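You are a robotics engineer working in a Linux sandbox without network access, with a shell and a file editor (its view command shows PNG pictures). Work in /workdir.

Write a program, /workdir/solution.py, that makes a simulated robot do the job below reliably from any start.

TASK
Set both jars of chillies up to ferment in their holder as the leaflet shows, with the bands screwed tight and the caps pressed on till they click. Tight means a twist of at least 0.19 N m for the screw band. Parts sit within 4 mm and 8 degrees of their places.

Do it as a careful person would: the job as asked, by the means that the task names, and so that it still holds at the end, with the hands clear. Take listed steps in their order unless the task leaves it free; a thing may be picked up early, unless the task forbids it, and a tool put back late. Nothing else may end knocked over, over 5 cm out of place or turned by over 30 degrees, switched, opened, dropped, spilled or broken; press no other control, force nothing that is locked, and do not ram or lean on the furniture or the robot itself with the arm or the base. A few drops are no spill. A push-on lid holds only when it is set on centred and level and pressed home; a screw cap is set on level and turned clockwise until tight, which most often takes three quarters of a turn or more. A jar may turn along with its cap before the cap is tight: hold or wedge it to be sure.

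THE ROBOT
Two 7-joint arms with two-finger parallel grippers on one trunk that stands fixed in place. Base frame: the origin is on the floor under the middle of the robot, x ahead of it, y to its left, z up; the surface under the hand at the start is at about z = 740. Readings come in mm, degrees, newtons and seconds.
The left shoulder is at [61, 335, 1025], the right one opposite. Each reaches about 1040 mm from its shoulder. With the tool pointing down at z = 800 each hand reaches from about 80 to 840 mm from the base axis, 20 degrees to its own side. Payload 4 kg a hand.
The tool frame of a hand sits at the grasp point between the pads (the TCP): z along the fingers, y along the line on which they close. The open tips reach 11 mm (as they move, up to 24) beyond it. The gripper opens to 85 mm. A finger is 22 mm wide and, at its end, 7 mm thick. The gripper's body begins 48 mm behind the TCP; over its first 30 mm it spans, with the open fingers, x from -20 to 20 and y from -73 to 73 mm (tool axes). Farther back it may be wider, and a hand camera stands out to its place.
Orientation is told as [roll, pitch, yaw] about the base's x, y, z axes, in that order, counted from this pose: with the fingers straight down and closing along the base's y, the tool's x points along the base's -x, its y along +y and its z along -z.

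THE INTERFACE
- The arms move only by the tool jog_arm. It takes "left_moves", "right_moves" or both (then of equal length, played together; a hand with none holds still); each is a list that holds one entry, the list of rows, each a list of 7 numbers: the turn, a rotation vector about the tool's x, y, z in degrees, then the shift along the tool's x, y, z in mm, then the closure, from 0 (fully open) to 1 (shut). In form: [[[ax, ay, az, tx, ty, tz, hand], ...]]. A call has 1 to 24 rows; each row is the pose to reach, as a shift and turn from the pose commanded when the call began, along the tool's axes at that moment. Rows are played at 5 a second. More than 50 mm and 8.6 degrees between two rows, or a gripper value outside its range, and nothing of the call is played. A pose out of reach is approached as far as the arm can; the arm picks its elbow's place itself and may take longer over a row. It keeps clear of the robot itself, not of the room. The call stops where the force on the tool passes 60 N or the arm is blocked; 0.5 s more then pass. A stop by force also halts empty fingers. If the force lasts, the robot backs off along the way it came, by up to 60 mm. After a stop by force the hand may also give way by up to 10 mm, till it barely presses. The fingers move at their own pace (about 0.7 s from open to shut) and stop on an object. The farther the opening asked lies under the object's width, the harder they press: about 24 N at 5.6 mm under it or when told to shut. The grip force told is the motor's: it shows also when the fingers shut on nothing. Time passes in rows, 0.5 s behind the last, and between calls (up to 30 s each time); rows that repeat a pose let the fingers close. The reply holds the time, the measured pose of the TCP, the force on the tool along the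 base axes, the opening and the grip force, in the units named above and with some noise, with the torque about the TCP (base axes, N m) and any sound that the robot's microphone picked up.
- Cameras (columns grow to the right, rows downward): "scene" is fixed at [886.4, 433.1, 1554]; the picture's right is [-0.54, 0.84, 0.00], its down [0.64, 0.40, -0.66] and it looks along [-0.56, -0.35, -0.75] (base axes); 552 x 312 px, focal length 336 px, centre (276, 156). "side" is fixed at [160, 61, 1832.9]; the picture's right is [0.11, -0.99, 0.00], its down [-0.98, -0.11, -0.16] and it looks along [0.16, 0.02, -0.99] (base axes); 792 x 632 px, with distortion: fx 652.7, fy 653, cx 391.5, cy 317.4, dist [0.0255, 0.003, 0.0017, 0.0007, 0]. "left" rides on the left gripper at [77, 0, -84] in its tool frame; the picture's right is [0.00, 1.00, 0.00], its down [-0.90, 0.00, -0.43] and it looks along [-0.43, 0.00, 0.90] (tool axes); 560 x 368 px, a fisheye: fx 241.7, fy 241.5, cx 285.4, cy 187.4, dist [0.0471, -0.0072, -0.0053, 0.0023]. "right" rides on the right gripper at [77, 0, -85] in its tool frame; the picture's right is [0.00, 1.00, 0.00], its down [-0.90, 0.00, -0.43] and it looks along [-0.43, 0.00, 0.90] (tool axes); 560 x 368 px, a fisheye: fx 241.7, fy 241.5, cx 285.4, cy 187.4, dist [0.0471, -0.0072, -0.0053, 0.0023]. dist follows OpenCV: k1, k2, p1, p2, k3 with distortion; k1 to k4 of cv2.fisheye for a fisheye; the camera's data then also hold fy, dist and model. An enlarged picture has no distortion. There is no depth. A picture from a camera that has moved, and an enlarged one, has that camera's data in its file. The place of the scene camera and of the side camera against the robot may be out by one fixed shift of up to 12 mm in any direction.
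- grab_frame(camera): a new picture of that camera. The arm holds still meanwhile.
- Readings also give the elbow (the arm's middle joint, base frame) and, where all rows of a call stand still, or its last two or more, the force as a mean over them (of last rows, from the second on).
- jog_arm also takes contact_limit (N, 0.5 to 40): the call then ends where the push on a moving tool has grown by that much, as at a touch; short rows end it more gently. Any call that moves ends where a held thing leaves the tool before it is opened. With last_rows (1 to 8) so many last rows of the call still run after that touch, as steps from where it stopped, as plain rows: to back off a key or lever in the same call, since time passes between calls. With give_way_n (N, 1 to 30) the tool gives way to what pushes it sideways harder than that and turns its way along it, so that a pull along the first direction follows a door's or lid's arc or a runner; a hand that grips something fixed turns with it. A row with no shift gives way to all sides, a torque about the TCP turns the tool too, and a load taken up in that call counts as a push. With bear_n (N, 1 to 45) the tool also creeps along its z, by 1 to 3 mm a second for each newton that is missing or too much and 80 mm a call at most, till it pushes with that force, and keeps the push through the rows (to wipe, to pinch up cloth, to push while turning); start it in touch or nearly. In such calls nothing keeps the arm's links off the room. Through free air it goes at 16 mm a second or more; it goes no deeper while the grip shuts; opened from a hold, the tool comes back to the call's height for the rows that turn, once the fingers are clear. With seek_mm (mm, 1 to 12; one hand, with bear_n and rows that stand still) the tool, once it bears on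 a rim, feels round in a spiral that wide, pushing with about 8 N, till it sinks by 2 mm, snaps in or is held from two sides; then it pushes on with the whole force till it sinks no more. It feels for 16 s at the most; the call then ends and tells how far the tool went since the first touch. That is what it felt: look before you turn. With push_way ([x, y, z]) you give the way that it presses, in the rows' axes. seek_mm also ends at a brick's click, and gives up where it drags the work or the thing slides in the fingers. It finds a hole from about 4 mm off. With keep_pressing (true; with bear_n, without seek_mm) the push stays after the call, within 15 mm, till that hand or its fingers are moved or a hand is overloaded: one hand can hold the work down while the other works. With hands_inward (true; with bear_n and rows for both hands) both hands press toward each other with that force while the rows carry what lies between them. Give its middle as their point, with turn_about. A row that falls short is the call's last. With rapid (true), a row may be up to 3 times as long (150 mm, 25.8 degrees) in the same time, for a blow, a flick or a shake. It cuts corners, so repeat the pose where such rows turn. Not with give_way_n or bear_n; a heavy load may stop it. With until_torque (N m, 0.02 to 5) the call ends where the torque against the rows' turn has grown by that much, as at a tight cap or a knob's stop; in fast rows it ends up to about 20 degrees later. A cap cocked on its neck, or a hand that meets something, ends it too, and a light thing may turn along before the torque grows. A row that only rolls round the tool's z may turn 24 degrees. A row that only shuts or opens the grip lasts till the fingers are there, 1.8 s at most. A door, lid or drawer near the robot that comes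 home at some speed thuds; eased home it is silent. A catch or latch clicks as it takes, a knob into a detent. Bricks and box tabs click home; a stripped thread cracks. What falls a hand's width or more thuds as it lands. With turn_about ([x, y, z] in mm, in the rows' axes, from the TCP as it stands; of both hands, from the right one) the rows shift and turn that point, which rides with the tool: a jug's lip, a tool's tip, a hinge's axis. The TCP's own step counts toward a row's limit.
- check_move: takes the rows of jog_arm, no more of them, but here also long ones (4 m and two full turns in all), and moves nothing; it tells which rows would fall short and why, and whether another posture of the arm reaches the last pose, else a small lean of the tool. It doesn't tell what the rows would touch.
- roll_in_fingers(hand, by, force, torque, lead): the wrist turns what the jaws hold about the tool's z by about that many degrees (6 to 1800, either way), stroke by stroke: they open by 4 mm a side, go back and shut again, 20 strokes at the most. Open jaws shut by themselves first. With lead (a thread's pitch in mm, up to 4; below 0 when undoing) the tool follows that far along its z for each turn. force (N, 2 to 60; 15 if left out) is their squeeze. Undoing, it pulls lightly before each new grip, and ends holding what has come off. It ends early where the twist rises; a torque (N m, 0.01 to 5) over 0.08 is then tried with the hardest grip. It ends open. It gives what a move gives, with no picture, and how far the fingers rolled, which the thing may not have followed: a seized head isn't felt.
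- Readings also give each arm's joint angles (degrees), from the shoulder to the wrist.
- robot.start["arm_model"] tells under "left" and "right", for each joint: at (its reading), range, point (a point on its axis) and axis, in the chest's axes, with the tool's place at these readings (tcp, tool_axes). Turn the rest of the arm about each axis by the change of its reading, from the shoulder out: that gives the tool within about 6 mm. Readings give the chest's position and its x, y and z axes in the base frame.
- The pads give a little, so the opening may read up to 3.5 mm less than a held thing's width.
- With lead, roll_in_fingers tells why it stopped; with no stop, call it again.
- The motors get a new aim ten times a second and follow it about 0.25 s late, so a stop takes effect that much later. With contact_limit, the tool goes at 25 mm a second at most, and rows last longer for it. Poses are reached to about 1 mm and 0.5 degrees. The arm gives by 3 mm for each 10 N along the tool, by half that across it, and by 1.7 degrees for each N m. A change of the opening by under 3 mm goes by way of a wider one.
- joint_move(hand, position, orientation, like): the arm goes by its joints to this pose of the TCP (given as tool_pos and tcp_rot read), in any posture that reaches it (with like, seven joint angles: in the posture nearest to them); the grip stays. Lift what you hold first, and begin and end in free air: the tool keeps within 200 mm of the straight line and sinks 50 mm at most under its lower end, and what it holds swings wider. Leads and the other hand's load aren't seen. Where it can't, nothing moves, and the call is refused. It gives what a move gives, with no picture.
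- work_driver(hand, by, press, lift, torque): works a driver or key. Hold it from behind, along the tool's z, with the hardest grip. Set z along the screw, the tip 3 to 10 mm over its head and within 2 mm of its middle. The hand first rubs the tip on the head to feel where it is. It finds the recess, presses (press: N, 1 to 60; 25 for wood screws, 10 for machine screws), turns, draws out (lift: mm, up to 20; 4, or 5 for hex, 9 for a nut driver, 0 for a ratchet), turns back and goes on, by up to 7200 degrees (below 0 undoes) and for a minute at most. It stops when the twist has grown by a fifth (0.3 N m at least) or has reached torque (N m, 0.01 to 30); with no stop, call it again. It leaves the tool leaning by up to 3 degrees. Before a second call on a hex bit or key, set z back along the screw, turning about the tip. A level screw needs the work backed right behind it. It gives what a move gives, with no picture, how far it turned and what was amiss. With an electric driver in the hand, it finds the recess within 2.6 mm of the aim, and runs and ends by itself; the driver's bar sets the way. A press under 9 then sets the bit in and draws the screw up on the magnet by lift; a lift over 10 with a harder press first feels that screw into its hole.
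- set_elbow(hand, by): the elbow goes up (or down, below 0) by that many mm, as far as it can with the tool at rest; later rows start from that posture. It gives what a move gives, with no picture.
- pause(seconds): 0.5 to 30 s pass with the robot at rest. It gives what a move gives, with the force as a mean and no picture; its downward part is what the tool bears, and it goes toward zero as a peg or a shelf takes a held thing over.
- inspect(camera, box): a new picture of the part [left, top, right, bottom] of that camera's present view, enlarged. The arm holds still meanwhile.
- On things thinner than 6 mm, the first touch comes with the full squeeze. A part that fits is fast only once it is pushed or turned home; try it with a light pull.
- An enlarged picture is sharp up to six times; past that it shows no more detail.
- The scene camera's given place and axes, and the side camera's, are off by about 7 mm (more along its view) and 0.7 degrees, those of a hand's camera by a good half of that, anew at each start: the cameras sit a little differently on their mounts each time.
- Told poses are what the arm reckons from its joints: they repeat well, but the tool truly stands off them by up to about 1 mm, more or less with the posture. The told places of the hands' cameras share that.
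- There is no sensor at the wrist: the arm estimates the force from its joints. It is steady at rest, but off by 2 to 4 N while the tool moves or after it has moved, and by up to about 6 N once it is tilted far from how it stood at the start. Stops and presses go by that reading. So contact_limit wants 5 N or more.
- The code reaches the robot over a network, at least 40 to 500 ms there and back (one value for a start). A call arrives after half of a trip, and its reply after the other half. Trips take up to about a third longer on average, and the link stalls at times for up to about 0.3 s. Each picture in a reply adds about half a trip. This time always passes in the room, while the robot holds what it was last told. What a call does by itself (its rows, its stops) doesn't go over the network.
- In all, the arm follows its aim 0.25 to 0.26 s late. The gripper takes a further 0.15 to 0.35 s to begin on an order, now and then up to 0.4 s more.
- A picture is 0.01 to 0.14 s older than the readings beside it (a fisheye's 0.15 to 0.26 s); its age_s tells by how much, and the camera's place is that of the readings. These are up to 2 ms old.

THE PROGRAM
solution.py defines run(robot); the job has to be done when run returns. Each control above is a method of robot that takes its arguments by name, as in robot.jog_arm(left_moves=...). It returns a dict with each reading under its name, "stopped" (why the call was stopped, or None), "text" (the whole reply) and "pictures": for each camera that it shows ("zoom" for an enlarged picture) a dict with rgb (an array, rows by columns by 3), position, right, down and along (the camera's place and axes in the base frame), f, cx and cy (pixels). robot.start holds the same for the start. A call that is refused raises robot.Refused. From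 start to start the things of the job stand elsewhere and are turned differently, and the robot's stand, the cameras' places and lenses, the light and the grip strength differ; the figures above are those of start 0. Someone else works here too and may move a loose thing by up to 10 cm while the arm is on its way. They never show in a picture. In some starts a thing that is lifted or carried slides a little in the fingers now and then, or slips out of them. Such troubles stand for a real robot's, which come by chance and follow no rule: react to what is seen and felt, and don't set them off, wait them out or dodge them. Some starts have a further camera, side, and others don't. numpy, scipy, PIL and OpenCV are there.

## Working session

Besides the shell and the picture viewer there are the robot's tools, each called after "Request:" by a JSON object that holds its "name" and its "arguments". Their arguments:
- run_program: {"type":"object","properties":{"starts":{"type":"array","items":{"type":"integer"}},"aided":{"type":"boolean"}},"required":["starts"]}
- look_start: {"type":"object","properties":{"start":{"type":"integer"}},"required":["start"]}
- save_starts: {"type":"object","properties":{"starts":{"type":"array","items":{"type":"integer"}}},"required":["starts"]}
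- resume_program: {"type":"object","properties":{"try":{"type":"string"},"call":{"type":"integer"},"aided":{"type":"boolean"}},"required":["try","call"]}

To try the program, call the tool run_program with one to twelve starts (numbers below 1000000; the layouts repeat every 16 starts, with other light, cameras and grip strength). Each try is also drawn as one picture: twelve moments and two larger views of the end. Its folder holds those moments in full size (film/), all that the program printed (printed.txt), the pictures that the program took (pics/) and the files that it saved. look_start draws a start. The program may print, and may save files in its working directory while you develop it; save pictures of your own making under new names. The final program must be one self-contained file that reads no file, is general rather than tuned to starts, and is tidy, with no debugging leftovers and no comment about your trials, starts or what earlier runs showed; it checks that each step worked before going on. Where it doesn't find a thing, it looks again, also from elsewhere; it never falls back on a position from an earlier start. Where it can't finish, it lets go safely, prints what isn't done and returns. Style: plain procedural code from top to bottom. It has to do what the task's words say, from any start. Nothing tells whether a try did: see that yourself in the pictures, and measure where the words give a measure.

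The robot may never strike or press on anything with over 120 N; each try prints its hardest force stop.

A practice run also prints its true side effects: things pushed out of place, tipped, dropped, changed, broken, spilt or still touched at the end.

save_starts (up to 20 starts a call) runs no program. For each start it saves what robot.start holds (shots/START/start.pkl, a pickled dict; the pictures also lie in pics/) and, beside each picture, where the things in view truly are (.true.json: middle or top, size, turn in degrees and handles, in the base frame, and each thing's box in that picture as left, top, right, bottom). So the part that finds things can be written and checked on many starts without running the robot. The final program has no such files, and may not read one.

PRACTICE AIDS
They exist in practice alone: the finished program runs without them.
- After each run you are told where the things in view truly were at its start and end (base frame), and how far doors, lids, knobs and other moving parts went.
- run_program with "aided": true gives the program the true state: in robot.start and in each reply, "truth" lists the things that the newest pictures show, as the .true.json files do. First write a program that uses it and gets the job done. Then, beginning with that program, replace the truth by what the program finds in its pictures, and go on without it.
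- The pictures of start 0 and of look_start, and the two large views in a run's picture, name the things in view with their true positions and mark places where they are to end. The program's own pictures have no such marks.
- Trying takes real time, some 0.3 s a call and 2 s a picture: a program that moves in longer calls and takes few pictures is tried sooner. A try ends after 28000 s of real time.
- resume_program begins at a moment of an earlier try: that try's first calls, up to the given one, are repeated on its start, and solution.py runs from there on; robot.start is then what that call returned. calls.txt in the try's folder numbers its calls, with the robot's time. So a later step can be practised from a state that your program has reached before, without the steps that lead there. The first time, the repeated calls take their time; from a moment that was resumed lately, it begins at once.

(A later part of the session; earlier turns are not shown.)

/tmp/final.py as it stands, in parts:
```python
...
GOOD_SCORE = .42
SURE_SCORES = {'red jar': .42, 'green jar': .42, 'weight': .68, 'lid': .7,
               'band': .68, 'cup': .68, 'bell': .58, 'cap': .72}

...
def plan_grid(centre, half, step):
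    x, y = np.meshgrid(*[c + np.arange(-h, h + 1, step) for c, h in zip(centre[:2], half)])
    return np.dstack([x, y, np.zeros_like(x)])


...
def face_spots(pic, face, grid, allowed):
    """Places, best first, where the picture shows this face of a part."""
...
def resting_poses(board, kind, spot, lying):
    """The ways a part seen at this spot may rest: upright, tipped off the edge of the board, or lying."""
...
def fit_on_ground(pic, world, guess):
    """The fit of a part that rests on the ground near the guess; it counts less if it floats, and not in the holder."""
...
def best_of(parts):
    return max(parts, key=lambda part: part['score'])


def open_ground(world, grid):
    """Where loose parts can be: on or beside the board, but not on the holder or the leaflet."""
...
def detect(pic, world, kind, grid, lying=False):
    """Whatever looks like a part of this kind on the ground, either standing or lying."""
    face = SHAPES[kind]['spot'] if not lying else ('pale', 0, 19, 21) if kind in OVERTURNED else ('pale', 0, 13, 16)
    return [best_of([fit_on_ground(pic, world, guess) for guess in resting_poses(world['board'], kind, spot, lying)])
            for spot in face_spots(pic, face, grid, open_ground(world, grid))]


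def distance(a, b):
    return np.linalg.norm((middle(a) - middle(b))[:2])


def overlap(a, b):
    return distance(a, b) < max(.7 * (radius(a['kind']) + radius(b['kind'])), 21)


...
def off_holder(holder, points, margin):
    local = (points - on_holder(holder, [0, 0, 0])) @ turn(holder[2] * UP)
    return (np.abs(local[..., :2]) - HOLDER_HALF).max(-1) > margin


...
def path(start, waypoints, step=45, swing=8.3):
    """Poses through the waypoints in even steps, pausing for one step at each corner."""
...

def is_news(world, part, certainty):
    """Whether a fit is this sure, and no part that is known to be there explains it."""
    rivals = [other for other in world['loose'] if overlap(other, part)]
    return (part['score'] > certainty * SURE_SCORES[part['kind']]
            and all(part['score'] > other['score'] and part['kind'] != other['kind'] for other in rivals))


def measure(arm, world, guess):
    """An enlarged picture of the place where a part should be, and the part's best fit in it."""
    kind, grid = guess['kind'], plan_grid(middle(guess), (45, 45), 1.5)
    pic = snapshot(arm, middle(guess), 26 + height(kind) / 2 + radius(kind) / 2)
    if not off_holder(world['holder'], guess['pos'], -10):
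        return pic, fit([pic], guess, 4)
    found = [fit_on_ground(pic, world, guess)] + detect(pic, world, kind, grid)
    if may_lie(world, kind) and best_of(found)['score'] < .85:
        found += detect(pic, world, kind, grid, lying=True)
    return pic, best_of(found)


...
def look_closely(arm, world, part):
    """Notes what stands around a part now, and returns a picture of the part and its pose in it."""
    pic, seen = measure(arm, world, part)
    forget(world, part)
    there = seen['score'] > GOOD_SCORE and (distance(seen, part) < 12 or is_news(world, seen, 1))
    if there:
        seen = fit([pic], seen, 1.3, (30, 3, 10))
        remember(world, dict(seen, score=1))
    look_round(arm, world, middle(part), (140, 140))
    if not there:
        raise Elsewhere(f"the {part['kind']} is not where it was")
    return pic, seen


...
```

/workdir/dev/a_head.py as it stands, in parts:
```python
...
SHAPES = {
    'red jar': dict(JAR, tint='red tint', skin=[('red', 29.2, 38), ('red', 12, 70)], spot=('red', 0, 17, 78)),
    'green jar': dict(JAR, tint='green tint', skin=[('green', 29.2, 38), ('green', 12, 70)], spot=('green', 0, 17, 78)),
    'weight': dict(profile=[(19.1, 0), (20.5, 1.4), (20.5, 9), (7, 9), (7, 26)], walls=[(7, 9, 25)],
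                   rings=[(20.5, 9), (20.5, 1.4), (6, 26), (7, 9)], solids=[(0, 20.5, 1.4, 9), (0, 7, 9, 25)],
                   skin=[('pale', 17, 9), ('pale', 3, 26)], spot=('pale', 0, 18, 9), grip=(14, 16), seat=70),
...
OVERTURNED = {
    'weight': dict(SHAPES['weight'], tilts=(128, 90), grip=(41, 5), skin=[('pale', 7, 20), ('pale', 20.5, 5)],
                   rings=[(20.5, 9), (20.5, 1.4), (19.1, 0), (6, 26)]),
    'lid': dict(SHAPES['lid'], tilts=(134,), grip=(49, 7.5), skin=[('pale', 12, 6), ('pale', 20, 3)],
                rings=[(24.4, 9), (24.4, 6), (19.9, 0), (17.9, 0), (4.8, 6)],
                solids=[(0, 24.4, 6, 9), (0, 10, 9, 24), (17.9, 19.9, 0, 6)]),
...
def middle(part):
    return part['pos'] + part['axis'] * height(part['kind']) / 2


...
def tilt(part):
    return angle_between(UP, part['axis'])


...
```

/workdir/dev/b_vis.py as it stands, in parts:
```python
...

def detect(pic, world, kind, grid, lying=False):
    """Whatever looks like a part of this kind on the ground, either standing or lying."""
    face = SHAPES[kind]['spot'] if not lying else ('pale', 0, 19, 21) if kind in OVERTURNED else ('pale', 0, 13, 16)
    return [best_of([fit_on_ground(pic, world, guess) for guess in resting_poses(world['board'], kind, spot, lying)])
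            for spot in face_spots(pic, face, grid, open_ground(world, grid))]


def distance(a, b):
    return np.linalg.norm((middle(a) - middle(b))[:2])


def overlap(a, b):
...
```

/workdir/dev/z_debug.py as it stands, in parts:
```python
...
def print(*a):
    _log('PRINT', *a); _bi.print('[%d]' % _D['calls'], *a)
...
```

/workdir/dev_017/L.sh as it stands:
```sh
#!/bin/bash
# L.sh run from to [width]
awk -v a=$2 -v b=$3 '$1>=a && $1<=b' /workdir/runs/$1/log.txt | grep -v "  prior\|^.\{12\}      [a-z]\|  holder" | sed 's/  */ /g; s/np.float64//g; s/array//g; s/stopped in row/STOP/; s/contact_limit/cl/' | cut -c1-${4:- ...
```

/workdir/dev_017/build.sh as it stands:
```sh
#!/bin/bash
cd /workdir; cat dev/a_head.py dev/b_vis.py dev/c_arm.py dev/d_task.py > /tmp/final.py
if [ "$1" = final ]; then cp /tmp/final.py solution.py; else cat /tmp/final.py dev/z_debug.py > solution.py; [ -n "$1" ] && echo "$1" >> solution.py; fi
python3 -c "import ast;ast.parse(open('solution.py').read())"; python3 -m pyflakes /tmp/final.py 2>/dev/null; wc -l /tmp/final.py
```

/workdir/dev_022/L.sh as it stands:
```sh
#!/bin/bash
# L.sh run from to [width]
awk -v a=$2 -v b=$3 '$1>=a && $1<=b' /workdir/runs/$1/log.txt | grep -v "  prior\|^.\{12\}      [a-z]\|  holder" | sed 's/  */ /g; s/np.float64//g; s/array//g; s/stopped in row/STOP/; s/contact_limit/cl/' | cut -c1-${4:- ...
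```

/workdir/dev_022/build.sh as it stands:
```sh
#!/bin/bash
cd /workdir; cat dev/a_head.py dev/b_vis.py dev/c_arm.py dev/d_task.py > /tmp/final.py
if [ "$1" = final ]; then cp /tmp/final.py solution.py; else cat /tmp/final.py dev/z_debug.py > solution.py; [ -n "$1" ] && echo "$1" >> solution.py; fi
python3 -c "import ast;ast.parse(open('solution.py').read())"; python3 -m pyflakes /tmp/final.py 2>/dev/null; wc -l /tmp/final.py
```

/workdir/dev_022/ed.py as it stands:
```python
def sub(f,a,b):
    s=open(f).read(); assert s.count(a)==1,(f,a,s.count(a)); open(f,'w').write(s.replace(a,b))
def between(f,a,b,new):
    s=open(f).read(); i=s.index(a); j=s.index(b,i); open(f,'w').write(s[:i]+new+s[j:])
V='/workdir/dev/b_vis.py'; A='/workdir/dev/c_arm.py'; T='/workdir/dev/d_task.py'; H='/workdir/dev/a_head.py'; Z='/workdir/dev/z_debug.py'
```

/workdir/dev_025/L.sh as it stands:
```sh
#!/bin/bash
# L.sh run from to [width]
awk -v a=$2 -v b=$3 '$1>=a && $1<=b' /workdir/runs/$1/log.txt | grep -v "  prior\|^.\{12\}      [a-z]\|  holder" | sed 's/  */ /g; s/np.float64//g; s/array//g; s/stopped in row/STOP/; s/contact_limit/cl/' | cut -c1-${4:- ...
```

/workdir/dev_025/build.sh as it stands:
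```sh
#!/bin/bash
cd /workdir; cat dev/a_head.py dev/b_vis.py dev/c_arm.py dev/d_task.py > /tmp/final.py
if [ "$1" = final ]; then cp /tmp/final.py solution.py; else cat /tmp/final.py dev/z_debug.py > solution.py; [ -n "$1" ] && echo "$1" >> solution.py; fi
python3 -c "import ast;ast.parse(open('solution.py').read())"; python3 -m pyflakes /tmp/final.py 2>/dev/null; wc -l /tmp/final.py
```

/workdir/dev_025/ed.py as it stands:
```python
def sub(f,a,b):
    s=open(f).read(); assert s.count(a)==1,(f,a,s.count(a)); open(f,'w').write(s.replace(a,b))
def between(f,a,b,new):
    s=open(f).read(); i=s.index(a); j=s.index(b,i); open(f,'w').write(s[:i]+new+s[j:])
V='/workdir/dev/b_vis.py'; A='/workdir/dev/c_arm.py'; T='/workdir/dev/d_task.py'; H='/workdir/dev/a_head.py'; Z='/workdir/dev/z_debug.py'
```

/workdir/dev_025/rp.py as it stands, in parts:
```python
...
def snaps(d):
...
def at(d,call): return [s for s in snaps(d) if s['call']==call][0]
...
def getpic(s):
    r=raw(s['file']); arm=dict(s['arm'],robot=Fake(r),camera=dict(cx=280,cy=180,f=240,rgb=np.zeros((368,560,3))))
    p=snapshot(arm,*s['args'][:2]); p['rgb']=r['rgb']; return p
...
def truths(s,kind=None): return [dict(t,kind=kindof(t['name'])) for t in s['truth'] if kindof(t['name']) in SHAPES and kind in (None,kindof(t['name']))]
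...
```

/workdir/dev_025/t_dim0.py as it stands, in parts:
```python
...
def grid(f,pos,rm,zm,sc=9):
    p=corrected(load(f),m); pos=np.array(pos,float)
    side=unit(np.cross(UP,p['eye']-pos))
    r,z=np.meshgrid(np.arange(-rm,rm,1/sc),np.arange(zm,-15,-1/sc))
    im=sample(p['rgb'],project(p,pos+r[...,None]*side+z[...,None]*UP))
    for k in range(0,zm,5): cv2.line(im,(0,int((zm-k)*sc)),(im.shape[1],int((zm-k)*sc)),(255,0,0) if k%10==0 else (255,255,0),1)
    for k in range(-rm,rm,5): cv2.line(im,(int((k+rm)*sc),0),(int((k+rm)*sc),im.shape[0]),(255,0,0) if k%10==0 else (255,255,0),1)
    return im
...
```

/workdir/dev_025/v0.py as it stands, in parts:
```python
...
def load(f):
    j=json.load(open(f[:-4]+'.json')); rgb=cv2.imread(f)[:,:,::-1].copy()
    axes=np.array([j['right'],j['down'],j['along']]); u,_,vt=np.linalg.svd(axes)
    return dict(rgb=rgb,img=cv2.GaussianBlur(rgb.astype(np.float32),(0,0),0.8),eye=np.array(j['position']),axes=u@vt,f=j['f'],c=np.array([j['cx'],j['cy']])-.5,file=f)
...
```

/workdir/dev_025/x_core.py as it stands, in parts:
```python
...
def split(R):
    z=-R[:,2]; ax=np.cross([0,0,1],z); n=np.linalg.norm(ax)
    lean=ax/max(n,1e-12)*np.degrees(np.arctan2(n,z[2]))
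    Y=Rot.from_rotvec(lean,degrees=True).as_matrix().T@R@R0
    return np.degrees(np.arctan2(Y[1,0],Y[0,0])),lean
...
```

Request:
{"name": "run_program", "arguments": {"starts": [144,154,157], "aided": true}}

```text
start 144: the program ran to its end; ended at 1757 s after 583 calls; force stops 0; side effects: fj weight1 on the floor; picture: runs/031_start144/film.png
truly, at the start (base frame, mm): red chilli jar middle [574.0, 419.0, 800.0], turned -80.0 degrees; pickling weight middle [516.0, 245.0, 763.0], turned -114.0 degrees; grommet lid middle [392.0, 280.0, 762.0], turned 71.0 degrees; airlock cup middle [296.0, 355.0, 783.0], turned 150.0 degrees; airlock bell middle [302.0, -46.0, 768.0], turned 36.0 degrees; green chilli jar middle [547.0, -173.0, 800.0], turned -94.0 degrees; pickling weight middle [242.0, -85.0, 758.0], turned -125.0 degrees; grommet lid middle [302.0, -276.0, 762.0], turned -58.0 degrees; airlock cup middle [291.0, 38.0, 783.0], turned 103.0 degrees; airlock bell middle [238.0, -145.0, 750.0], turned 89.0 degrees; screw band middle [292.0, 249.0, 758.0], turned -12.0 degrees; airlock cap middle [275.0, 174.0, 756.0], turned 75.0 degrees; screw band middle [341.0, -168.0, 758.0], turned 38.0 degrees; airlock cap middle [564.0, -264.0, 756.0], turned -38.0 degrees; jar holder middle [470.0, 60.0, 765.0], turned -90.0 degrees; blue prep board middle [420.0, 60.0, 753.0], turned -90.0 degrees
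truly, at the end (base frame, mm): red chilli jar middle [471.0, 116.0, 812.0], turned -170.0 degrees; pickling weight middle [470.0, 115.0, 845.0], turned 10.0 degrees; grommet lid middle [471.0, 116.0, 868.0], turned 158.0 degrees; airlock cup middle [296.0, 355.0, 783.0], turned 150.0 degrees; airlock bell middle [302.0, -46.0, 768.0], turned 36.0 degrees; green chilli jar middle [469.0, 5.0, 812.0], turned 14.0 degrees; pickling weight middle [447.0, 24.0, 13.0], turned -179.0 degrees; grommet lid middle [298.0, -265.0, 765.0], turned -86.0 degrees; airlock cup middle [291.0, 38.0, 783.0], turned 103.0 degrees; airlock bell middle [238.0, -145.0, 750.0], turned 89.0 degrees; screw band middle [292.0, 249.0, 758.0], turned -12.0 degrees; airlock cap middle [275.0, 174.0, 756.0], turned 75.0 degrees; screw band middle [341.0, -168.0, 758.0], turned 38.0 degrees; airlock cap middle [564.0, -264.0, 756.0], turned -38.0 degrees; jar holder middle [470.0, 60.0, 765.0], turned -90.0 degrees; blue prep board middle [420.0, 60.0, 753.0], turned -90.0 degrees
[233] red jar: the weight had fallen over and is stood up on the board
[261] green jar: the weight is not where it was
[276] green jar: the weight is not where it was
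[356] green jar: the weight is not where it was
[560] red jar: the lid had fallen over and is stood up on the board

start 154: the program ran to its end; ended at 725 s after 396 calls; force stops 0; side effects: none; picture: runs/031_start154/film.png
truly, at the start (base frame, mm): red chilli jar middle [580.0, 232.0, 800.0], turned -23.0 degrees; pickling weight middle [663.0, 298.0, 753.0], turned 152.0 degrees; grommet lid middle [419.0, 376.0, 762.0], turned 166.0 degrees; airlock cup middle [303.0, -220.0, 773.0], turned 73.0 degrees; airlock bell middle [490.0, 415.0, 750.0], turned -178.0 degrees; green chilli jar middle [474.0, -368.0, 800.0], turned -18.0 degrees; pickling weight middle [610.0, 62.0, 763.0], turned -42.0 degrees; grommet lid middle [412.0, 26.0, 762.0], turned -95.0 degrees; airlock cup middle [281.0, -143.0, 773.0], turned -180.0 degrees; airlock bell middle [438.0, -211.0, 768.0], turned -171.0 degrees; screw band middle [474.0, 238.0, 758.0], turned -132.0 degrees; airlock cap middle [333.0, 345.0, 756.0], turned 103.0 degrees; screw band middle [381.0, -306.0, 758.0], turned -140.0 degrees; airlock cap middle [299.0, -85.0, 753.0], turned 115.0 degrees; jar holder middle [520.0, 10.0, 765.0], turned -90.0 degrees; blue prep board middle [470.0, 10.0, 753.0], turned -90.0 degrees
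truly, at the end (base frame, mm): red chilli jar middle [520.0, 66.0, 812.0], turned 65.0 degrees; pickling weight middle [520.0, 66.0, 845.0], turned 92.0 degrees; grommet lid middle [520.0, 66.0, 868.0], turned 112.0 degrees; airlock cup middle [303.0, -220.0, 773.0], turned 73.0 degrees; airlock bell middle [490.0, 415.0, 750.0], turned -178.0 degrees; green chilli jar middle [521.0, -45.0, 812.0], turned -108.0 degrees; pickling weight middle [519.0, -45.0, 845.0], turned -126.0 degrees; grommet lid middle [520.0, -45.0, 868.0], turned 32.0 degrees; airlock cup middle [281.0, -143.0, 773.0], turned -180.0 degrees; airlock bell middle [438.0, -211.0, 768.0], turned -171.0 degrees; screw band middle [473.0, 237.0, 758.0], turned -132.0 degrees; airlock cap middle [333.0, 345.0, 756.0], turned 103.0 degrees; screw band middle [381.0, -306.0, 758.0], turned -140.0 degrees; airlock cap middle [299.0, -85.0, 753.0], turned 115.0 degrees; jar holder middle [520.0, 10.0, 765.0], turned -90.0 degrees; blue prep board middle [470.0, 10.0, 753.0], turned -90.0 degrees
[114] red jar: the red jar has been moved
[120] red jar: the red jar is not where it was
[225] green jar: the weight had fallen over and is stood up on the board
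[298] green jar: no clear grasp of the lid was found
[302] green jar: no clear grasp of the lid was found
[325] green jar: the lid had fallen over and is stood up on the board
[375] red jar: the lid had fallen over and is stood up on the board

start 157: the program ran to its end; ended at 597 s after 366 calls; force stops 0; side effects: none; picture: runs/031_start157/film.png
truly, at the start (base frame, mm): red chilli jar middle [532.0, 532.0, 800.0], turned -148.0 degrees; pickling weight middle [615.0, 308.0, 763.0], turned -173.0 degrees; grommet lid middle [650.0, 433.0, 757.0], turned 61.0 degrees; airlock cup middle [400.0, 141.0, 783.0], turned 31.0 degrees; airlock bell middle [608.0, 181.0, 768.0], turned 173.0 degrees; green chilli jar middle [367.0, -175.0, 800.0], turned 74.0 degrees; pickling weight middle [663.0, -100.0, 753.0], turned 77.0 degrees; grommet lid middle [440.0, -10.0, 762.0], turned 95.0 degrees; airlock cup middle [360.0, -54.0, 783.0], turned 131.0 degrees; airlock bell middle [533.0, -193.0, 768.0], turned -118.0 degrees; screw band middle [398.0, 446.0, 758.0], turned 116.0 degrees; airlock cap middle [312.0, 302.0, 756.0], turned -78.0 degrees; screw band middle [296.0, 130.0, 755.0], turned -159.0 degrees; airlock cap middle [319.0, 48.0, 756.0], turned -153.0 degrees; jar holder middle [520.0, 160.0, 765.0], turned -90.0 degrees; blue prep board middle [470.0, 160.0, 753.0], turned -90.0 degrees
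truly, at the end (base frame, mm): red chilli jar middle [520.0, 214.0, 812.0], turned 125.0 degrees; pickling weight middle [520.0, 214.0, 845.0], turned 78.0 degrees; grommet lid middle [520.0, 215.0, 868.0], turned -68.0 degrees; airlock cup middle [400.0, 141.0, 783.0], turned 31.0 degrees; airlock bell middle [608.0, 181.0, 768.0], turned 173.0 degrees; green chilli jar middle [521.0, 105.0, 812.0], turned 165.0 degrees; pickling weight middle [521.0, 105.0, 845.0], turned 168.0 degrees; grommet lid middle [520.0, 105.0, 868.0], turned 159.0 degrees; airlock cup middle [360.0, -54.0, 783.0], turned 131.0 degrees; airlock bell middle [533.0, -193.0, 768.0], turned -118.0 degrees; screw band middle [398.0, 446.0, 758.0], turned 116.0 degrees; airlock cap middle [312.0, 302.0, 756.0], turned -78.0 degrees; screw band middle [296.0, 130.0, 755.0], turned -159.0 degrees; airlock cap middle [319.0, 48.0, 756.0], turned -153.0 degrees; jar holder middle [520.0, 160.0, 765.0], turned -90.0 degrees; blue prep board middle [470.0, 160.0, 753.0], turned -90.0 degrees
[100] red jar: the red jar has been moved
[105] red jar: the red jar is not where it was
[183] red jar: the weight had fallen over and is stood up on the board
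[297] green jar: the lid had fallen over and is stood up on the board
[345] red jar: the lid had fallen over and is stood up on the board
```

```bash
cd /workdir; dev/L.sh 031_start144 103 290 190 | grep -v " mv \|loose" | head -90; cat > /tmp/t.py <<'E'
exec(open('/workdir/dev/rp.py').read())
last=None
for s in snaps('031_start144'):
    T=[(t['centre'],t['tilt']) for t in truths(s,'weight') if t['centre'][1]<60]
    if T and T!=last: print(s['call'],T); last=T
E
python3 /tmp/t.py
```

```text
 104 180.8 grasp (([574.3, 420.4, 814.3, -90. , 0. , -0. , 0. ]), 76) cpu 0.3
 106 184.1 MEAS red jar 0.91 tilt 0 -> e 0.87 c 1.00 red jar [574. 419.3 749.4] tilt 0.2 score 0.87 | err [ 0.1 0.3 -0.6] tilt 0 yaw -80.0
 107 184.1 CLOSE red jar [574. 419.3 749.4] tilt 0.2 score 0.87 | err [ 0.1 0.3 -0.6] tilt 0 yaw -80.0 cpu 1.1
 108 184.1 grasp (([574. , 419.3, 814.3, -90. , 0. , -0. , 0. ]), 76) cpu 0.3
 113 194.3 SPOT [-109.5 25. -12. ] cpu 0.1
 116 200.3 HELD red jar [356.3 141.5 817.9] tilt 0.2 score 0.66 | err [-0.5 0.5 -0.1] tilt 0 yaw -170.0 tool [-1.2 -0.9 64.1] [0.1 0.1]
 117 200.3 TARGET [470.1 115.8] pocket [470.1 115.8]
 121 207.3 LOWER above 15.6 foot [470.8 115.6 12.6]
 126 214.9 PLACED red jar [470.8 116.2 762. ] tilt 0.0 score 0.53 | err [-0.2 0.2 -0. ] tilt 0 yaw -170.0 shift [ 0.7 0.4 -0. ]
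 127 214.9 grasp (([ 249.5, -86. , 786.2, -179.9, 0.2, 22.3, -0. ]), 32) cpu 0.1
 129 218.4 MEAS weight 0.86 tilt 18 -> e 0.97 c 1.00 weight [245.8 -84.1 746. ] tilt 17.3 score 0.94 | err [-0.1 0.8 0.4] tilt 17 yaw -125.0
 130 218.4 CLOSE weight [245.7 -84.1 746. ] tilt 17.3 score 0.97 | err [-0.1 0.8 0.4] tilt 17 yaw -125.0 cpu 1.4
 131 218.4 grasp (([ 248.4, -84.3, 784.8, -179.9, 0.2, 22.7, -0. ]), 32) cpu 0.0
 138 229.2 TOPPLE FAILED the weight slipped out of the fingers
 140 230.5 grasp (([ 525.2, 256.2, 786.3, -135. , -28.3, 28.3, 0. ]), 32) cpu 0.1
 142 235.1 MEAS weight 0.91 tilt 0 -> e 0.99 c 1.00 weight [516.2 245.8 750.2] tilt 0.2 score 0.99 | err [0.2 0.8 0.2] tilt 0 yaw -114.0
 144 235.1 MEAS weight 0.71 tilt 97 -> e 0.37 c 0.62 weight [402.1 115.2 750.2] tilt 2.9 score 0.30 | err [-113.4 -129.4 0.2] tilt 0 yaw -114.0
 144 235.1 CLOSE weight [516.2 245.8 750.2] tilt 0.2 score 0.99 | err [0.2 0.8 0.2] tilt 0 yaw -114.0 cpu 4.4
 145 235.1 grasp (([ 526.1, 255.8, 786.3, -135. , -28.3, 28.3, 0. ]), 32) cpu 0.1
 155 258.1 LOWER above 0.0 foot [520.1 250.5 -15. ]
 157 260.8 TOPPLED weight
 157 260.8 ===== red jar weight
 162 270.9 MEAS weight 0.81 tilt 90 -> e 0.44 c 1.00 weight [282.2 13.3 771.8] tilt 130.1 score 0.41 | err [-251.5 -245.4 0.5] tilt 130 yaw -146.0
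 163 270.9 MEAS weight 0.77 tilt 128 -> e 0.42 c 1.00 weight [276.9 6. 770.6] tilt 88.4 score 0.39 | err [-242.8 -242.7 7.9] tilt 130 yaw -146.0
 164 270.9 MEAS weight 0.73 tilt 93 -> e 0.32 c 1.00 weight [309.6 116.6 770.4] tilt 92.7 score 0.29 | err [-201.6 -146.3 6.8] tilt 130 yaw -146.0
 165 270.9 MEAS weight 0.66 tilt 79 -> e 0.44 c 1.00 weight [337.9 101.4 769.7] tilt 77.8 score 0.41 | err [-198.8 -159.6 9.5] tilt 130 yaw -146.0
 166 270.9 MEAS weight 0.64 tilt 1 -> e 0.46 c 1.00 weight [290.6 10.8 770.7] tilt 90.4 score 0.43 | err [-244.6 -243.6 7.7] tilt 130 yaw -146.0
 167 270.9 MEAS weight 0.59 tilt 119 -> e 0.39 c 1.00 weight [271.7 5.7 749.9] tilt 13.3 score 0.36 | err [-255.2 -255.8 -0.5] tilt 130 yaw -146.0
 168 270.9 MEAS weight 0.59 tilt 1 -> e 0.31 c 0.99 weight [320.8 43.8 771.7] tilt 127.9 score 0.28 | err [-199.6 -207.6 0.7] tilt 130 yaw -146.0
 169 270.9 MEAS weight 0.59 tilt 0 -> e 0.48 c 1.00 weight [283.9 34.4 771.8] tilt 128.8 score 0.45 | err [-233.6 -234.4 0.7] tilt 130 yaw -146.0
 170 270.9 MEAS weight 0.58 tilt 119 -> e 0.43 c 1.00 weight [266.7 9.4 770. ] tilt 91.4 score 0.40 | err [-248.9 -241.7 6.7] tilt 130 yaw -146.0
 173 318.0 MEAS weight 0.68 tilt 96 -> e 0.32 c 0.86 weight [655.8 210.2 761.6] tilt 95.9 score 0.27 | err [131.7 -63.8 -2.7] tilt 130 yaw -146.0
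 174 318.0 MEAS weight 0.67 tilt 22 -> e 0.41 c 1.00 weight [271.1 340.7 771.5] tilt 129.2 score 0.38 | err [-244.2 74.5 0.3] tilt 130 yaw -146.0
 175 318.0 MEAS weight 0.58 tilt 119 -> e 0.41 c 1.00 weight [276.4 341.3 751.6] tilt 10.0 score 0.38 | err [-249.8 80.1 1.4] tilt 130 yaw -146.0
 180 336.2 MEAS weight 0.73 tilt 88 -> e 0.53 c 1.00 weight [283.8 39.9 771. ] tilt 129.3 score 0.50 | err [-234.3 -213. -0.2] tilt 130 yaw -146.0
 181 336.2 MEAS weight 0.72 tilt 124 -> e 0.49 c 1.00 weight [278.6 53.6 769.8] tilt 93.5 score 0.46 | err [-256.7 -200.9 6. ] tilt 130 yaw -146.0
 182 336.2 MEAS weight 0.72 tilt 80 -> e 0.48 c 1.00 weight [290.2 44.7 771.5] tilt 130.0 score 0.45 | err [-243.6 -217.8 0.2] tilt 130 yaw -146.0
 183 336.2 MEAS weight 0.71 tilt 1 -> e 0.49 c 1.00 weight [289.8 46. 771.5] tilt 129.2 score 0.46 | err [-243.2 -219.3 0.2] tilt 130 yaw -146.0
 184 336.2 MEAS weight 0.69 tilt 34 -> e 0.50 c 1.00 weight [282.4 48.9 750. ] tilt 0.6 score 0.50 | err [-241.6 -212. 0. ] tilt 130 yaw -146.0
 185 336.2 MEAS weight 0.63 tilt 119 -> e 0.53 c 0.62 weight [205.7 5.5 762.2] tilt 118.0 score 0.40 | err [-306.8 -255.4 -6.9] tilt 130 yaw -146.0
 186 336.2 MEAS weight 0.61 tilt 119 -> e 0.50 c 1.00 weight [269.2 64. 750.8] tilt 9.1 score 0.47 | err [-256.8 -196.7 0.6] tilt 130 yaw -146.0
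 187 336.2 MEAS weight 0.60 tilt 119 -> e 0.42 c 0.79 weight [ 229.6 -177.3 760. ] tilt 88.4 score 0.35 | err [-305.9 -432.3 -2.6] tilt 130 yaw -146.0
 188 336.2 MEAS weight 0.59 tilt 88 -> e 0.48 c 1.00 weight [282.9 49.1 749.9] tilt 0.4 score 0.48 | err [-241.1 -212. -0.1] tilt 130 yaw -146.0
 189 336.2 MEAS weight 0.58 tilt 119 -> e 0.48 c 0.99 weight [267.5 65.5 770.4] tilt 86.8 score 0.44 | err [-251.6 -207.6 8.1] tilt 130 yaw -146.0
 195 410.7 MEAS weight 0.79 tilt 86 -> e 0.59 c 1.00 weight [ 557.3 -347.2 760.2] tilt 85.6 score 0.56 | err [ 33.3 -621.2 -1.8] tilt 130 yaw -146.0
 196 410.7 MEAS weight 0.72 tilt 127 -> e 0.50 c 1.00 weight [ 568.2 -369. 762.1] tilt 130.5 score 0.47 | err [ 49.9 -621.9 -9.3] tilt 130 yaw -146.0
 197 410.7 MEAS weight 0.72 tilt 89 -> e 0.49 c 1.00 weight [ 542.3 -349.2 760.1] tilt 87.7 score 0.46 | err [ 18.5 -623.2 -2.3] tilt 130 yaw -146.0
 198 410.7 MEAS weight 0.71 tilt 88 -> e 0.48 c 1.00 weight [ 559.8 -347.3 760.6] tilt 90.2 score 0.45 | err [ 35.7 -621.3 -2.4] tilt 130 yaw -146.0
 199 410.7 MEAS weight 0.70 tilt 86 -> e 0.51 c 1.00 weight [ 508.5 -429.3 760.3] tilt 84.7 score 0.48 | err [ -2.8 -687.9 -1.5] tilt 130 yaw -146.0
 200 410.7 MEAS weight 0.67 tilt 87 -> e 0.53 c 1.00 weight [ 509. -370.3 760.9] tilt 90.7 score 0.50 | err [ -2.2 -633.4 -2.3] tilt 130 yaw -146.0
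 201 410.7 MEAS weight 0.63 tilt 1 -> e 0.51 c 1.00 weight [ 509.4 -369.9 760.3] tilt 91.1 score 0.48 | err [ -1.8 -633.1 -3. ] tilt 130 yaw -146.0
 202 410.7 MEAS weight 0.57 tilt 1 -> e 0.53 c 1.00 weight [ 563. -398.8 760.3] tilt 87.5 score 0.50 | err [ 35. -672.2 -2.1] tilt 130 yaw -146.0
 203 410.7 MEAS weight 0.57 tilt 1 -> e 0.54 c 1.00 weight [ 524.1 -363.8 762. ] tilt 128.4 score 0.51 | err [ 3.7 -634.3 -9.1] tilt 130 yaw -146.0
 204 410.7 MEAS weight 0.55 tilt 87 -> e 0.52 c 1.00 weight [ 515.2 -402.3 760.1] tilt 91.3 score 0.49 | err [ 2.6 -669.6 -3.2] tilt 130 yaw -146.0
 207 476.7 MEAS weight 0.85 tilt 126 -> e 0.80 c 1.00 weight [ 624.9 -465.9 761.9] tilt 126.1 score 0.77 | err [ 90.4 -726.9 -8.7] tilt 130 yaw -146.0
 208 476.7 MEAS weight 0.82 tilt 125 -> e 0.55 c 1.00 weight [ 623.5 -407.1 762. ] tilt 123.7 score 0.52 | err [ 88.7 -668.7 -8.2] tilt 130 yaw -146.0
 209 476.7 MEAS weight 0.82 tilt 125 -> e 0.52 c 1.00 weight [ 576.6 -428.5 761.5] tilt 126.2 score 0.49 | err [ 55.5 -679.4 -9.2] tilt 130 yaw -146.0
 212 501.0 grasp (([520.1, 250.5, 789.9, -90. , 0. , -0. , 0. ]), 32) cpu 0.4
 214 505.0 MEAS weight 1.00 tilt 0 -> e 0.82 c 0.50 weight [517.3 253.5 771.8] tilt 130.2 score 0.59 | err [-0.5 0.3 0.4] tilt 130 yaw -146.0
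 215 505.0 CLOSE weight [517.3 253.5 771.8] tilt 130.2 score 0.62 | err [-0.5 0.3 0.4] tilt 130 yaw -146.0 cpu 1.5
 216 505.0 grasp (([ 525.4, 263.6, 779.5, -128.3, -31.4, 24.8, 0. ]), 59) cpu 0.1
 218 511.1 MEAS weight 0.62 tilt 130 -> e 0.97 c 0.78 weight [517.5 253.5 771.4] tilt 130.1 score 0.83 | err [-0.3 0.3 0.1] tilt 130 yaw -146.0
 219 511.1 CLOSE weight [517.5 253.5 771.4] tilt 130.1 score 0.86 | err [-0.3 0.3 0.1] tilt 130 yaw -146.0 cpu 1.8
 220 511.1 grasp (([ 525.6, 263.7, 779.1, -128.3, -31.4, 24.8, 0. ]), 59) cpu 0.1
 228 525.4 HELD weight [529.9 261.7 788.5] tilt 49.4 score 0.93 | err [ 0.1 0.1 -0. ] tilt 49 yaw 88.0 tool [-5.7 -0.2 15.1] [57.3 0.2]
 231 529.8 LOWER above 17.6 foot [530. 261.1 2.6]
 233 532.5 PRINT red jar: the weight had fallen over and is stood up on the board
 235 533.7 grasp (([ 530. , 261.1, 789.9, -105. , 0. , -0. , 0. ]), 32) cpu 0.3
 237 536.8 MEAS weight 1.00 tilt 0 -> e 0.91 c 1.00 weight [529.8 260.4 750.3] tilt 0.1 score 0.91 | err [-0.2 0.4 0.3] tilt 0 yaw 83.0
 238 536.8 CLOSE weight [529.8 260.4 750.3] tilt 0.1 score 0.91 | err [-0.2 0.4 0.3] tilt 0 yaw 83.0 cpu 0.5
 239 536.8 grasp (([ 529.8, 260.4, 789.9, -105. , 0. , -0. , 0. ]), 32) cpu 0.4
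 246 548.1 HELD weight [431. 116.5 900.1] tilt 0.4 score 0.80 | err [-0. 0.4 0.1] tilt 0 yaw 8.0 tool [-1.3 -1.1 39.6] [-0. 0.3]
 247 548.1 TARGET [469.8 115.9] pocket [469.8 115.9]
 250 554.1 LOWER above -0.1 foot [469.7 115.8 78.1]
 254 558.4 PLACED weight [469.8 115.8 832.3] tilt 0.1 score 0.97 | err [-0.2 0.8 0.3] tilt 0 yaw 10.0 shift [ 0. -0.1 0.3]
 254 558.4 ===== green jar weight
 257 563.3 grasp (([ 617.2, -465.9, 772.7, -179.9, 0. , -15. , 0. ]), 59) cpu 0.0
 259 568.3 MEAS weight 0.77 tilt 126 -> e 0.68 c 1.00 weight [ 632.2 -438.5 760.8] tilt 88.3 score 0.65 | err [ 149.3 -555.2 -83.8] tilt 0 yaw 10.0
 261 568.3 MEAS weight 0.80 tilt 88 -> e 0.73 c 1.00 weight [ 619.4 -405.5 760.2] tilt 89.0 score 0.70 | err [ 160.6 -513.9 -84.6] tilt 0 yaw 10.0
 261 568.3 PRINT green jar: the weight is not where it was
 262 582.4 grasp None cpu 0.0
 264 584.4 MEAS weight 0.70 tilt 89 -> e 0.66 c 1.00 weight [ 613.7 -373.9 759.2] tilt 93.1 score 0.63 | err [ 154.7 -482.2 -86.6] tilt 0 yaw 10.0
 266 584.4 MEAS weight 0.84 tilt 88 -> e 0.54 c 1.00 weight [ 546. -357.5 760.1] tilt 90.9 score 0.51 | err [ 80.3 -484.8 -85.1] tilt 0 yaw 10.0
 267 584.4 MEAS weight 0.78 tilt 130 -> e 0.58 c 1.00 weight [ 578.5 -401.6 760.4] tilt 86.2 score 0.55 | err [ 108.1 -529.6 -83.7] tilt 0 yaw 10.0
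 268 584.4 MEAS weight 0.77 tilt 96 -> e 0.67 c 1.00 weight [ 611.1 -458.6 761. ] tilt 128.2 score 0.64 | err [ 151.2 -572.4 -92.1] tilt 0 yaw 10.0
 269 584.4 MEAS weight 0.72 tilt 91 -> e 0.66 c 1.00 weight [ 617.4 -374.1 760.6] tilt 89.6 score 0.63 | err [ 158.3 -481.9 -84.3] tilt 0 yaw 10.0
 270 584.4 MEAS weight 0.69 tilt 124 -> e 0.61 c 1.00 weight [ 589.1 -433.6 761.6] tilt 127.0 score 0.58 | err [ 119.9 -538.3 -91.2] tilt 0 yaw 10.0
 271 584.4 MEAS weight 0.67 tilt 129 -> e 0.64 c 1.00 weight [ 611.9 -457.6 762.2] tilt 129.9 score 0.61 | err [ 151.7 -574.6 -91.2] tilt 0 yaw 10.0
 272 584.4 MEAS weight 0.64 tilt 1 -> e 0.67 c 1.00 weight [ 613.2 -400.9 761.6] tilt 125.8 score 0.64 | err [ 153.6 -517.8 -91. ] tilt 0 yaw 10.0
 273 584.4 MEAS weight 0.62 tilt 0 -> e 0.61 c 1.00 weight [ 572.9 -401.9 758.6] tilt 84.6 score 0.58 | err [ 101.9 -529.8 -85.2] tilt 0 yaw 10.0
7 [([242.0, -85.0, 758.0], 17)]
142 [([447.0, 24.0, 13.0], 0)]
```

```bash
cd /workdir; cat > /tmp/e.py <<'E'
exec(open('/workdir/dev/ed.py').read())
between(V,"def detect(","def distance(",'''def detect(pic, world, kind, grid, lying=False):
    """Whatever looks like a part of this kind on the ground, either standing or lying."""
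    face, allowed = ('pale', 0, 13, 16) if lying else SHAPES[kind]['spot'], open_ground(world, grid)
    if lying and kind in OVERTURNED:
        face = ('pale', 0, 19, 21)
        allowed &= cKDTree(world['fixtures'][:, :2]).query(grid[..., :2], distance_upper_bound=15)[0] > 15
    return [best_of([fit_on_ground(pic, world, guess) for guess in resting_poses(world['board'], kind, spot, lying)])
            for spot in face_spots(pic, face, grid, allowed)]


''')
sub(H,"skin=[('pale', 7, 20), ('pale', 20.5, 5)],\n                   rings=[(20.5, 9), (20.5, 1.4), (19.1, 0), (6, 26)]),","rings=[(20.5, 9), (20.5, 1.4), (19.1, 0), (6, 26)],\n                   skin=[('pale', 12, 0), ('pale', 20.5, 5), ('pale', 7, 20)]),")
E
python3 /tmp/e.py; sed -n '/^OVERTURNED/,/^}/p' dev/a_head.py; cat > /tmp/t.py <<'E'
exec(open('/workdir/dev/rp.py').read())
from multiprocessing import Pool
print(cKDTree(np.empty((0,2))).query(np.zeros((2,2,2)),distance_upper_bound=15)[0])
def job(a):
    d,call=a; s=at(d,call); pic=getpic(s); w=dict(s['world']); st=sorted(glob.glob('/workdir/runs/%s/state_*.pkl'%d))[0]; w['fixtures']=pickle.load(open(st,'rb'))[1]['fixtures']
    out=[]
    for kind in OVERTURNED:
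        F=detect(pic,w,kind,plan_grid(s['args'][0],(45,45),1.5),lying=True)
        if F:
            b=best_of(F); T=[t for t in truths(s,kind) if t['tilt']>60 and np.linalg.norm(middle(b)-t['centre'])<6]
            out.append((bool(T),kind,round(float(b['score']),2),round(float(b['edges']),2),round(float(b['colours']),2),d,call,middle(b).astype(int).tolist(),int(tilt(b))))
    return out
J=[]
for d in sorted(glob.glob('/workdir/runs/03[01]_*')):
    d=os.path.basename(d); L=[int(l.split()[0]) for l in open('/workdir/runs/%s/log.txt'%d) if re.search('MEAS (weight|lid)',l)] if (re:=__import__('re')) else 0
    st=[int(l.split()[0]) for l in open('/workdir/runs/%s/log.txt'%d) if '=====' in l][2]
    J+=[(d,c) for c in L if c>st]
print(len(J),os.cpu_count())
with Pool(os.cpu_count()) as p: R=sum(p.map(job,J),[])
pickle.dump(R,open('/tmp/R.pkl','wb'))
print('real'); [print(r) for r in sorted(r for r in R if r[0] and 1)[:8]]; [print(r) for r in sorted(r for r in R if r[0] and r[1]=='weight')[:10]]
print('false'); [print(r) for r in sorted((r for r in R if not r[0]),key=lambda r:-r[2])[:16]]
E
OMP_NUM_THREADS=1 OPENBLAS_NUM_THREADS=1 timeout 560 python3 /tmp/t.py
```

```text
OVERTURNED = {
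    'weight': dict(SHAPES['weight'], tilts=(128, 90), grip=(41, 5), rings=[(20.5, 9), (20.5, 1.4), (19.1, 0), (6, 26)],
                   skin=[('pale', 12, 0), ('pale', 20.5, 5), ('pale', 7, 20)]),
    'lid': dict(SHAPES['lid'], tilts=(134,), grip=(49, 7.5), skin=[('pale', 12, 6), ('pale', 20, 3)],
                rings=[(24.4, 9), (24.4, 6), (19.9, 0), (17.9, 0), (4.8, 6)],
                solids=[(0, 24.4, 6, 9), (0, 10, 9, 24), (17.9, 19.9, 0, 6)]),
}
[[inf inf]
 [inf inf]]
308 2
```

```bash
cd /workdir; python3 - <<'E'
s=open('/tmp/t.py').read()
s=s.replace("L=[int(l.split()[0]) for l in open('/workdir/runs/%s/log.txt'%d) if re.search('MEAS (weight|lid)',l)] if (re:=__import__('re')) else 0","L=[(int(l.split()[0]),l.split()[3]) for l in open('/workdir/runs/%s/log.txt'%d) if (m:=re.search(r'MEAS (weight|lid).*-> .* tilt ([\\d.]+) score ([\\d.]+)',l)) and float(m[2])>60 and float(m[3])>.55]")
s=s.replace("J+=[(d,c) for c in L if c>st]","J+=[(d,c,k) for c,k in L if c>st]").replace("d,call=a;","d,call,K=a;").replace("for kind in OVERTURNED:","for kind in [K]:").replace("from multiprocessing","import re; cv2.setNumThreads(0)\nfrom multiprocessing")
open('/tmp/t.py','w').write(s)
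E
pkill -f /tmp/t.py; OMP_NUM_THREADS=1 OPENBLAS_NUM_THREADS=1 timeout 280 python3 -u /tmp/t.py
```

```text
[[inf inf]
 [inf inf]]
75 2
real
(True, 'lid', 0.61, 0.64, 1.0, '030_start149', 336, [451, 25, 765], 137)
(True, 'lid', 0.87, 0.98, 0.84, '030_start144', 326, [393, 282, 764], 134)
(True, 'lid', 0.88, 0.97, 0.89, '030_start144', 277, [296, -266, 765], 134)
(True, 'lid', 0.91, 0.94, 1.0, '031_start157', 329, [585, 447, 765], 134)
(True, 'lid', 0.92, 0.95, 1.0, '030_start149', 295, [538, -24, 764], 134)
(True, 'lid', 0.92, 0.95, 1.0, '030_start167', 325, [566, -280, 765], 134)
(True, 'lid', 0.92, 0.95, 1.0, '031_start144', 545, [403, 277, 764], 134)
(True, 'lid', 0.92, 0.95, 1.0, '031_start154', 359, [555, 320, 765], 134)
(True, 'weight', 0.69, 0.82, 0.75, '031_start144', 214, [523, 261, 763], 130)
(True, 'weight', 0.76, 0.84, 0.88, '030_start144', 167, [525, 262, 763], 130)
(True, 'weight', 0.82, 0.85, 1.0, '030_start163', 200, [527, -171, 763], 130)
(True, 'weight', 0.82, 0.94, 0.81, '030_start144', 171, [524, 262, 763], 130)
(True, 'weight', 0.83, 0.86, 1.0, '030_start167', 182, [399, 142, 763], 130)
(True, 'weight', 0.83, 0.97, 0.78, '031_start144', 218, [523, 261, 763], 130)
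(True, 'weight', 0.84, 0.87, 1.0, '030_start149', 214, [598, -154, 763], 130)
(True, 'weight', 0.84, 0.87, 1.0, '031_start154', 210, [581, 198, 763], 130)
(True, 'weight', 0.85, 0.88, 1.0, '030_start149', 168, [628, 459, 763], 130)
(True, 'weight', 0.86, 0.89, 1.0, '030_start167', 233, [470, -335, 770], 90)
false
(False, 'weight', 0.7, 0.73, 1.0, '031_start144', 261, [630, -398, 760], 88)
(False, 'weight', 0.66, 0.72, 0.9, '031_start144', 344, [620, -440, 761], 86)
(False, 'weight', 0.64, 0.68, 0.98, '031_start144', 259, [619, -440, 761], 88)
(False, 'weight', 0.64, 0.67, 1.0, '031_start144', 272, [623, -402, 754], 125)
(False, 'weight', 0.62, 0.69, 0.9, '031_start144', 268, [614, -462, 753], 127)
(False, 'weight', 0.61, 0.68, 0.9, '031_start144', 271, [612, -463, 753], 129)
(False, 'weight', 0.58, 0.61, 1.0, '031_start144', 264, [626, -418, 760], 89)
(False, 'weight', 0.58, 0.61, 1.0, '031_start144', 269, [623, -403, 755], 124)
(False, 'weight', 0.58, 0.61, 1.0, '031_start144', 270, [589, -423, 753], 127)
(False, 'weight', 0.58, 0.61, 1.0, '031_start144', 273, [571, -414, 759], 84)
(False, 'weight', 0.58, 0.61, 1.0, '031_start144', 276, [534, -370, 760], 88)
(False, 'weight', 0.58, 0.61, 1.0, '031_start144', 340, [571, -411, 759], 95)
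(False, 'weight', 0.58, 0.61, 1.0, '031_start144', 350, [615, -404, 760], 87)
(False, 'weight', 0.58, 0.62, 0.97, '031_start144', 353, [602, -470, 752], 128)
(False, 'weight', 0.56, 0.59, 1.0, '031_start144', 482, [288, 45, 763], 130)
(False, 'weight', 0.53, 0.57, 0.98, '031_start144', 355, [609, -401, 753], 127)
```

```bash
cd /workdir; cat > /tmp/e.py <<'E'
exec(open('/workdir/dev/ed.py').read())
sub(H,"""               'band': .68, 'cup': .68, 'bell': .58, 'cap': .72}""","""               'band': .68, 'cup': .68, 'bell': .58, 'cap': .72, 'overturned': .77}""")
between(T,"def is_news(","def measure(",'''def sure_score(part):
    return SURE_SCORES['overturned' if part.get('overturned') else part['kind']]


def is_news(world, part, certainty):
    """Whether a fit is this sure, and no part that is known to be there explains it."""
    rivals = [other for other in world['loose'] if overlap(other, part)]
    return (part['score'] > certainty * sure_score(part)
            and all(part['score'] > other['score'] and part['kind'] != other['kind'] for other in rivals))


''')
sub(T,"""    there = seen['score'] > GOOD_SCORE and (distance(seen, part) < 12 or is_news(world, seen, 1))
""","""    needed = max(GOOD_SCORE, .8 * sure_score(seen) * off_holder(world['holder'], part['pos'], -10))
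    there = seen['score'] > needed and (distance(seen, part) < 12 or is_news(world, seen, 1))
""")
E
python3 /tmp/e.py; dev/build.sh; awk 'length>120' /tmp/final.py
```

```text
1629 /tmp/final.py
```

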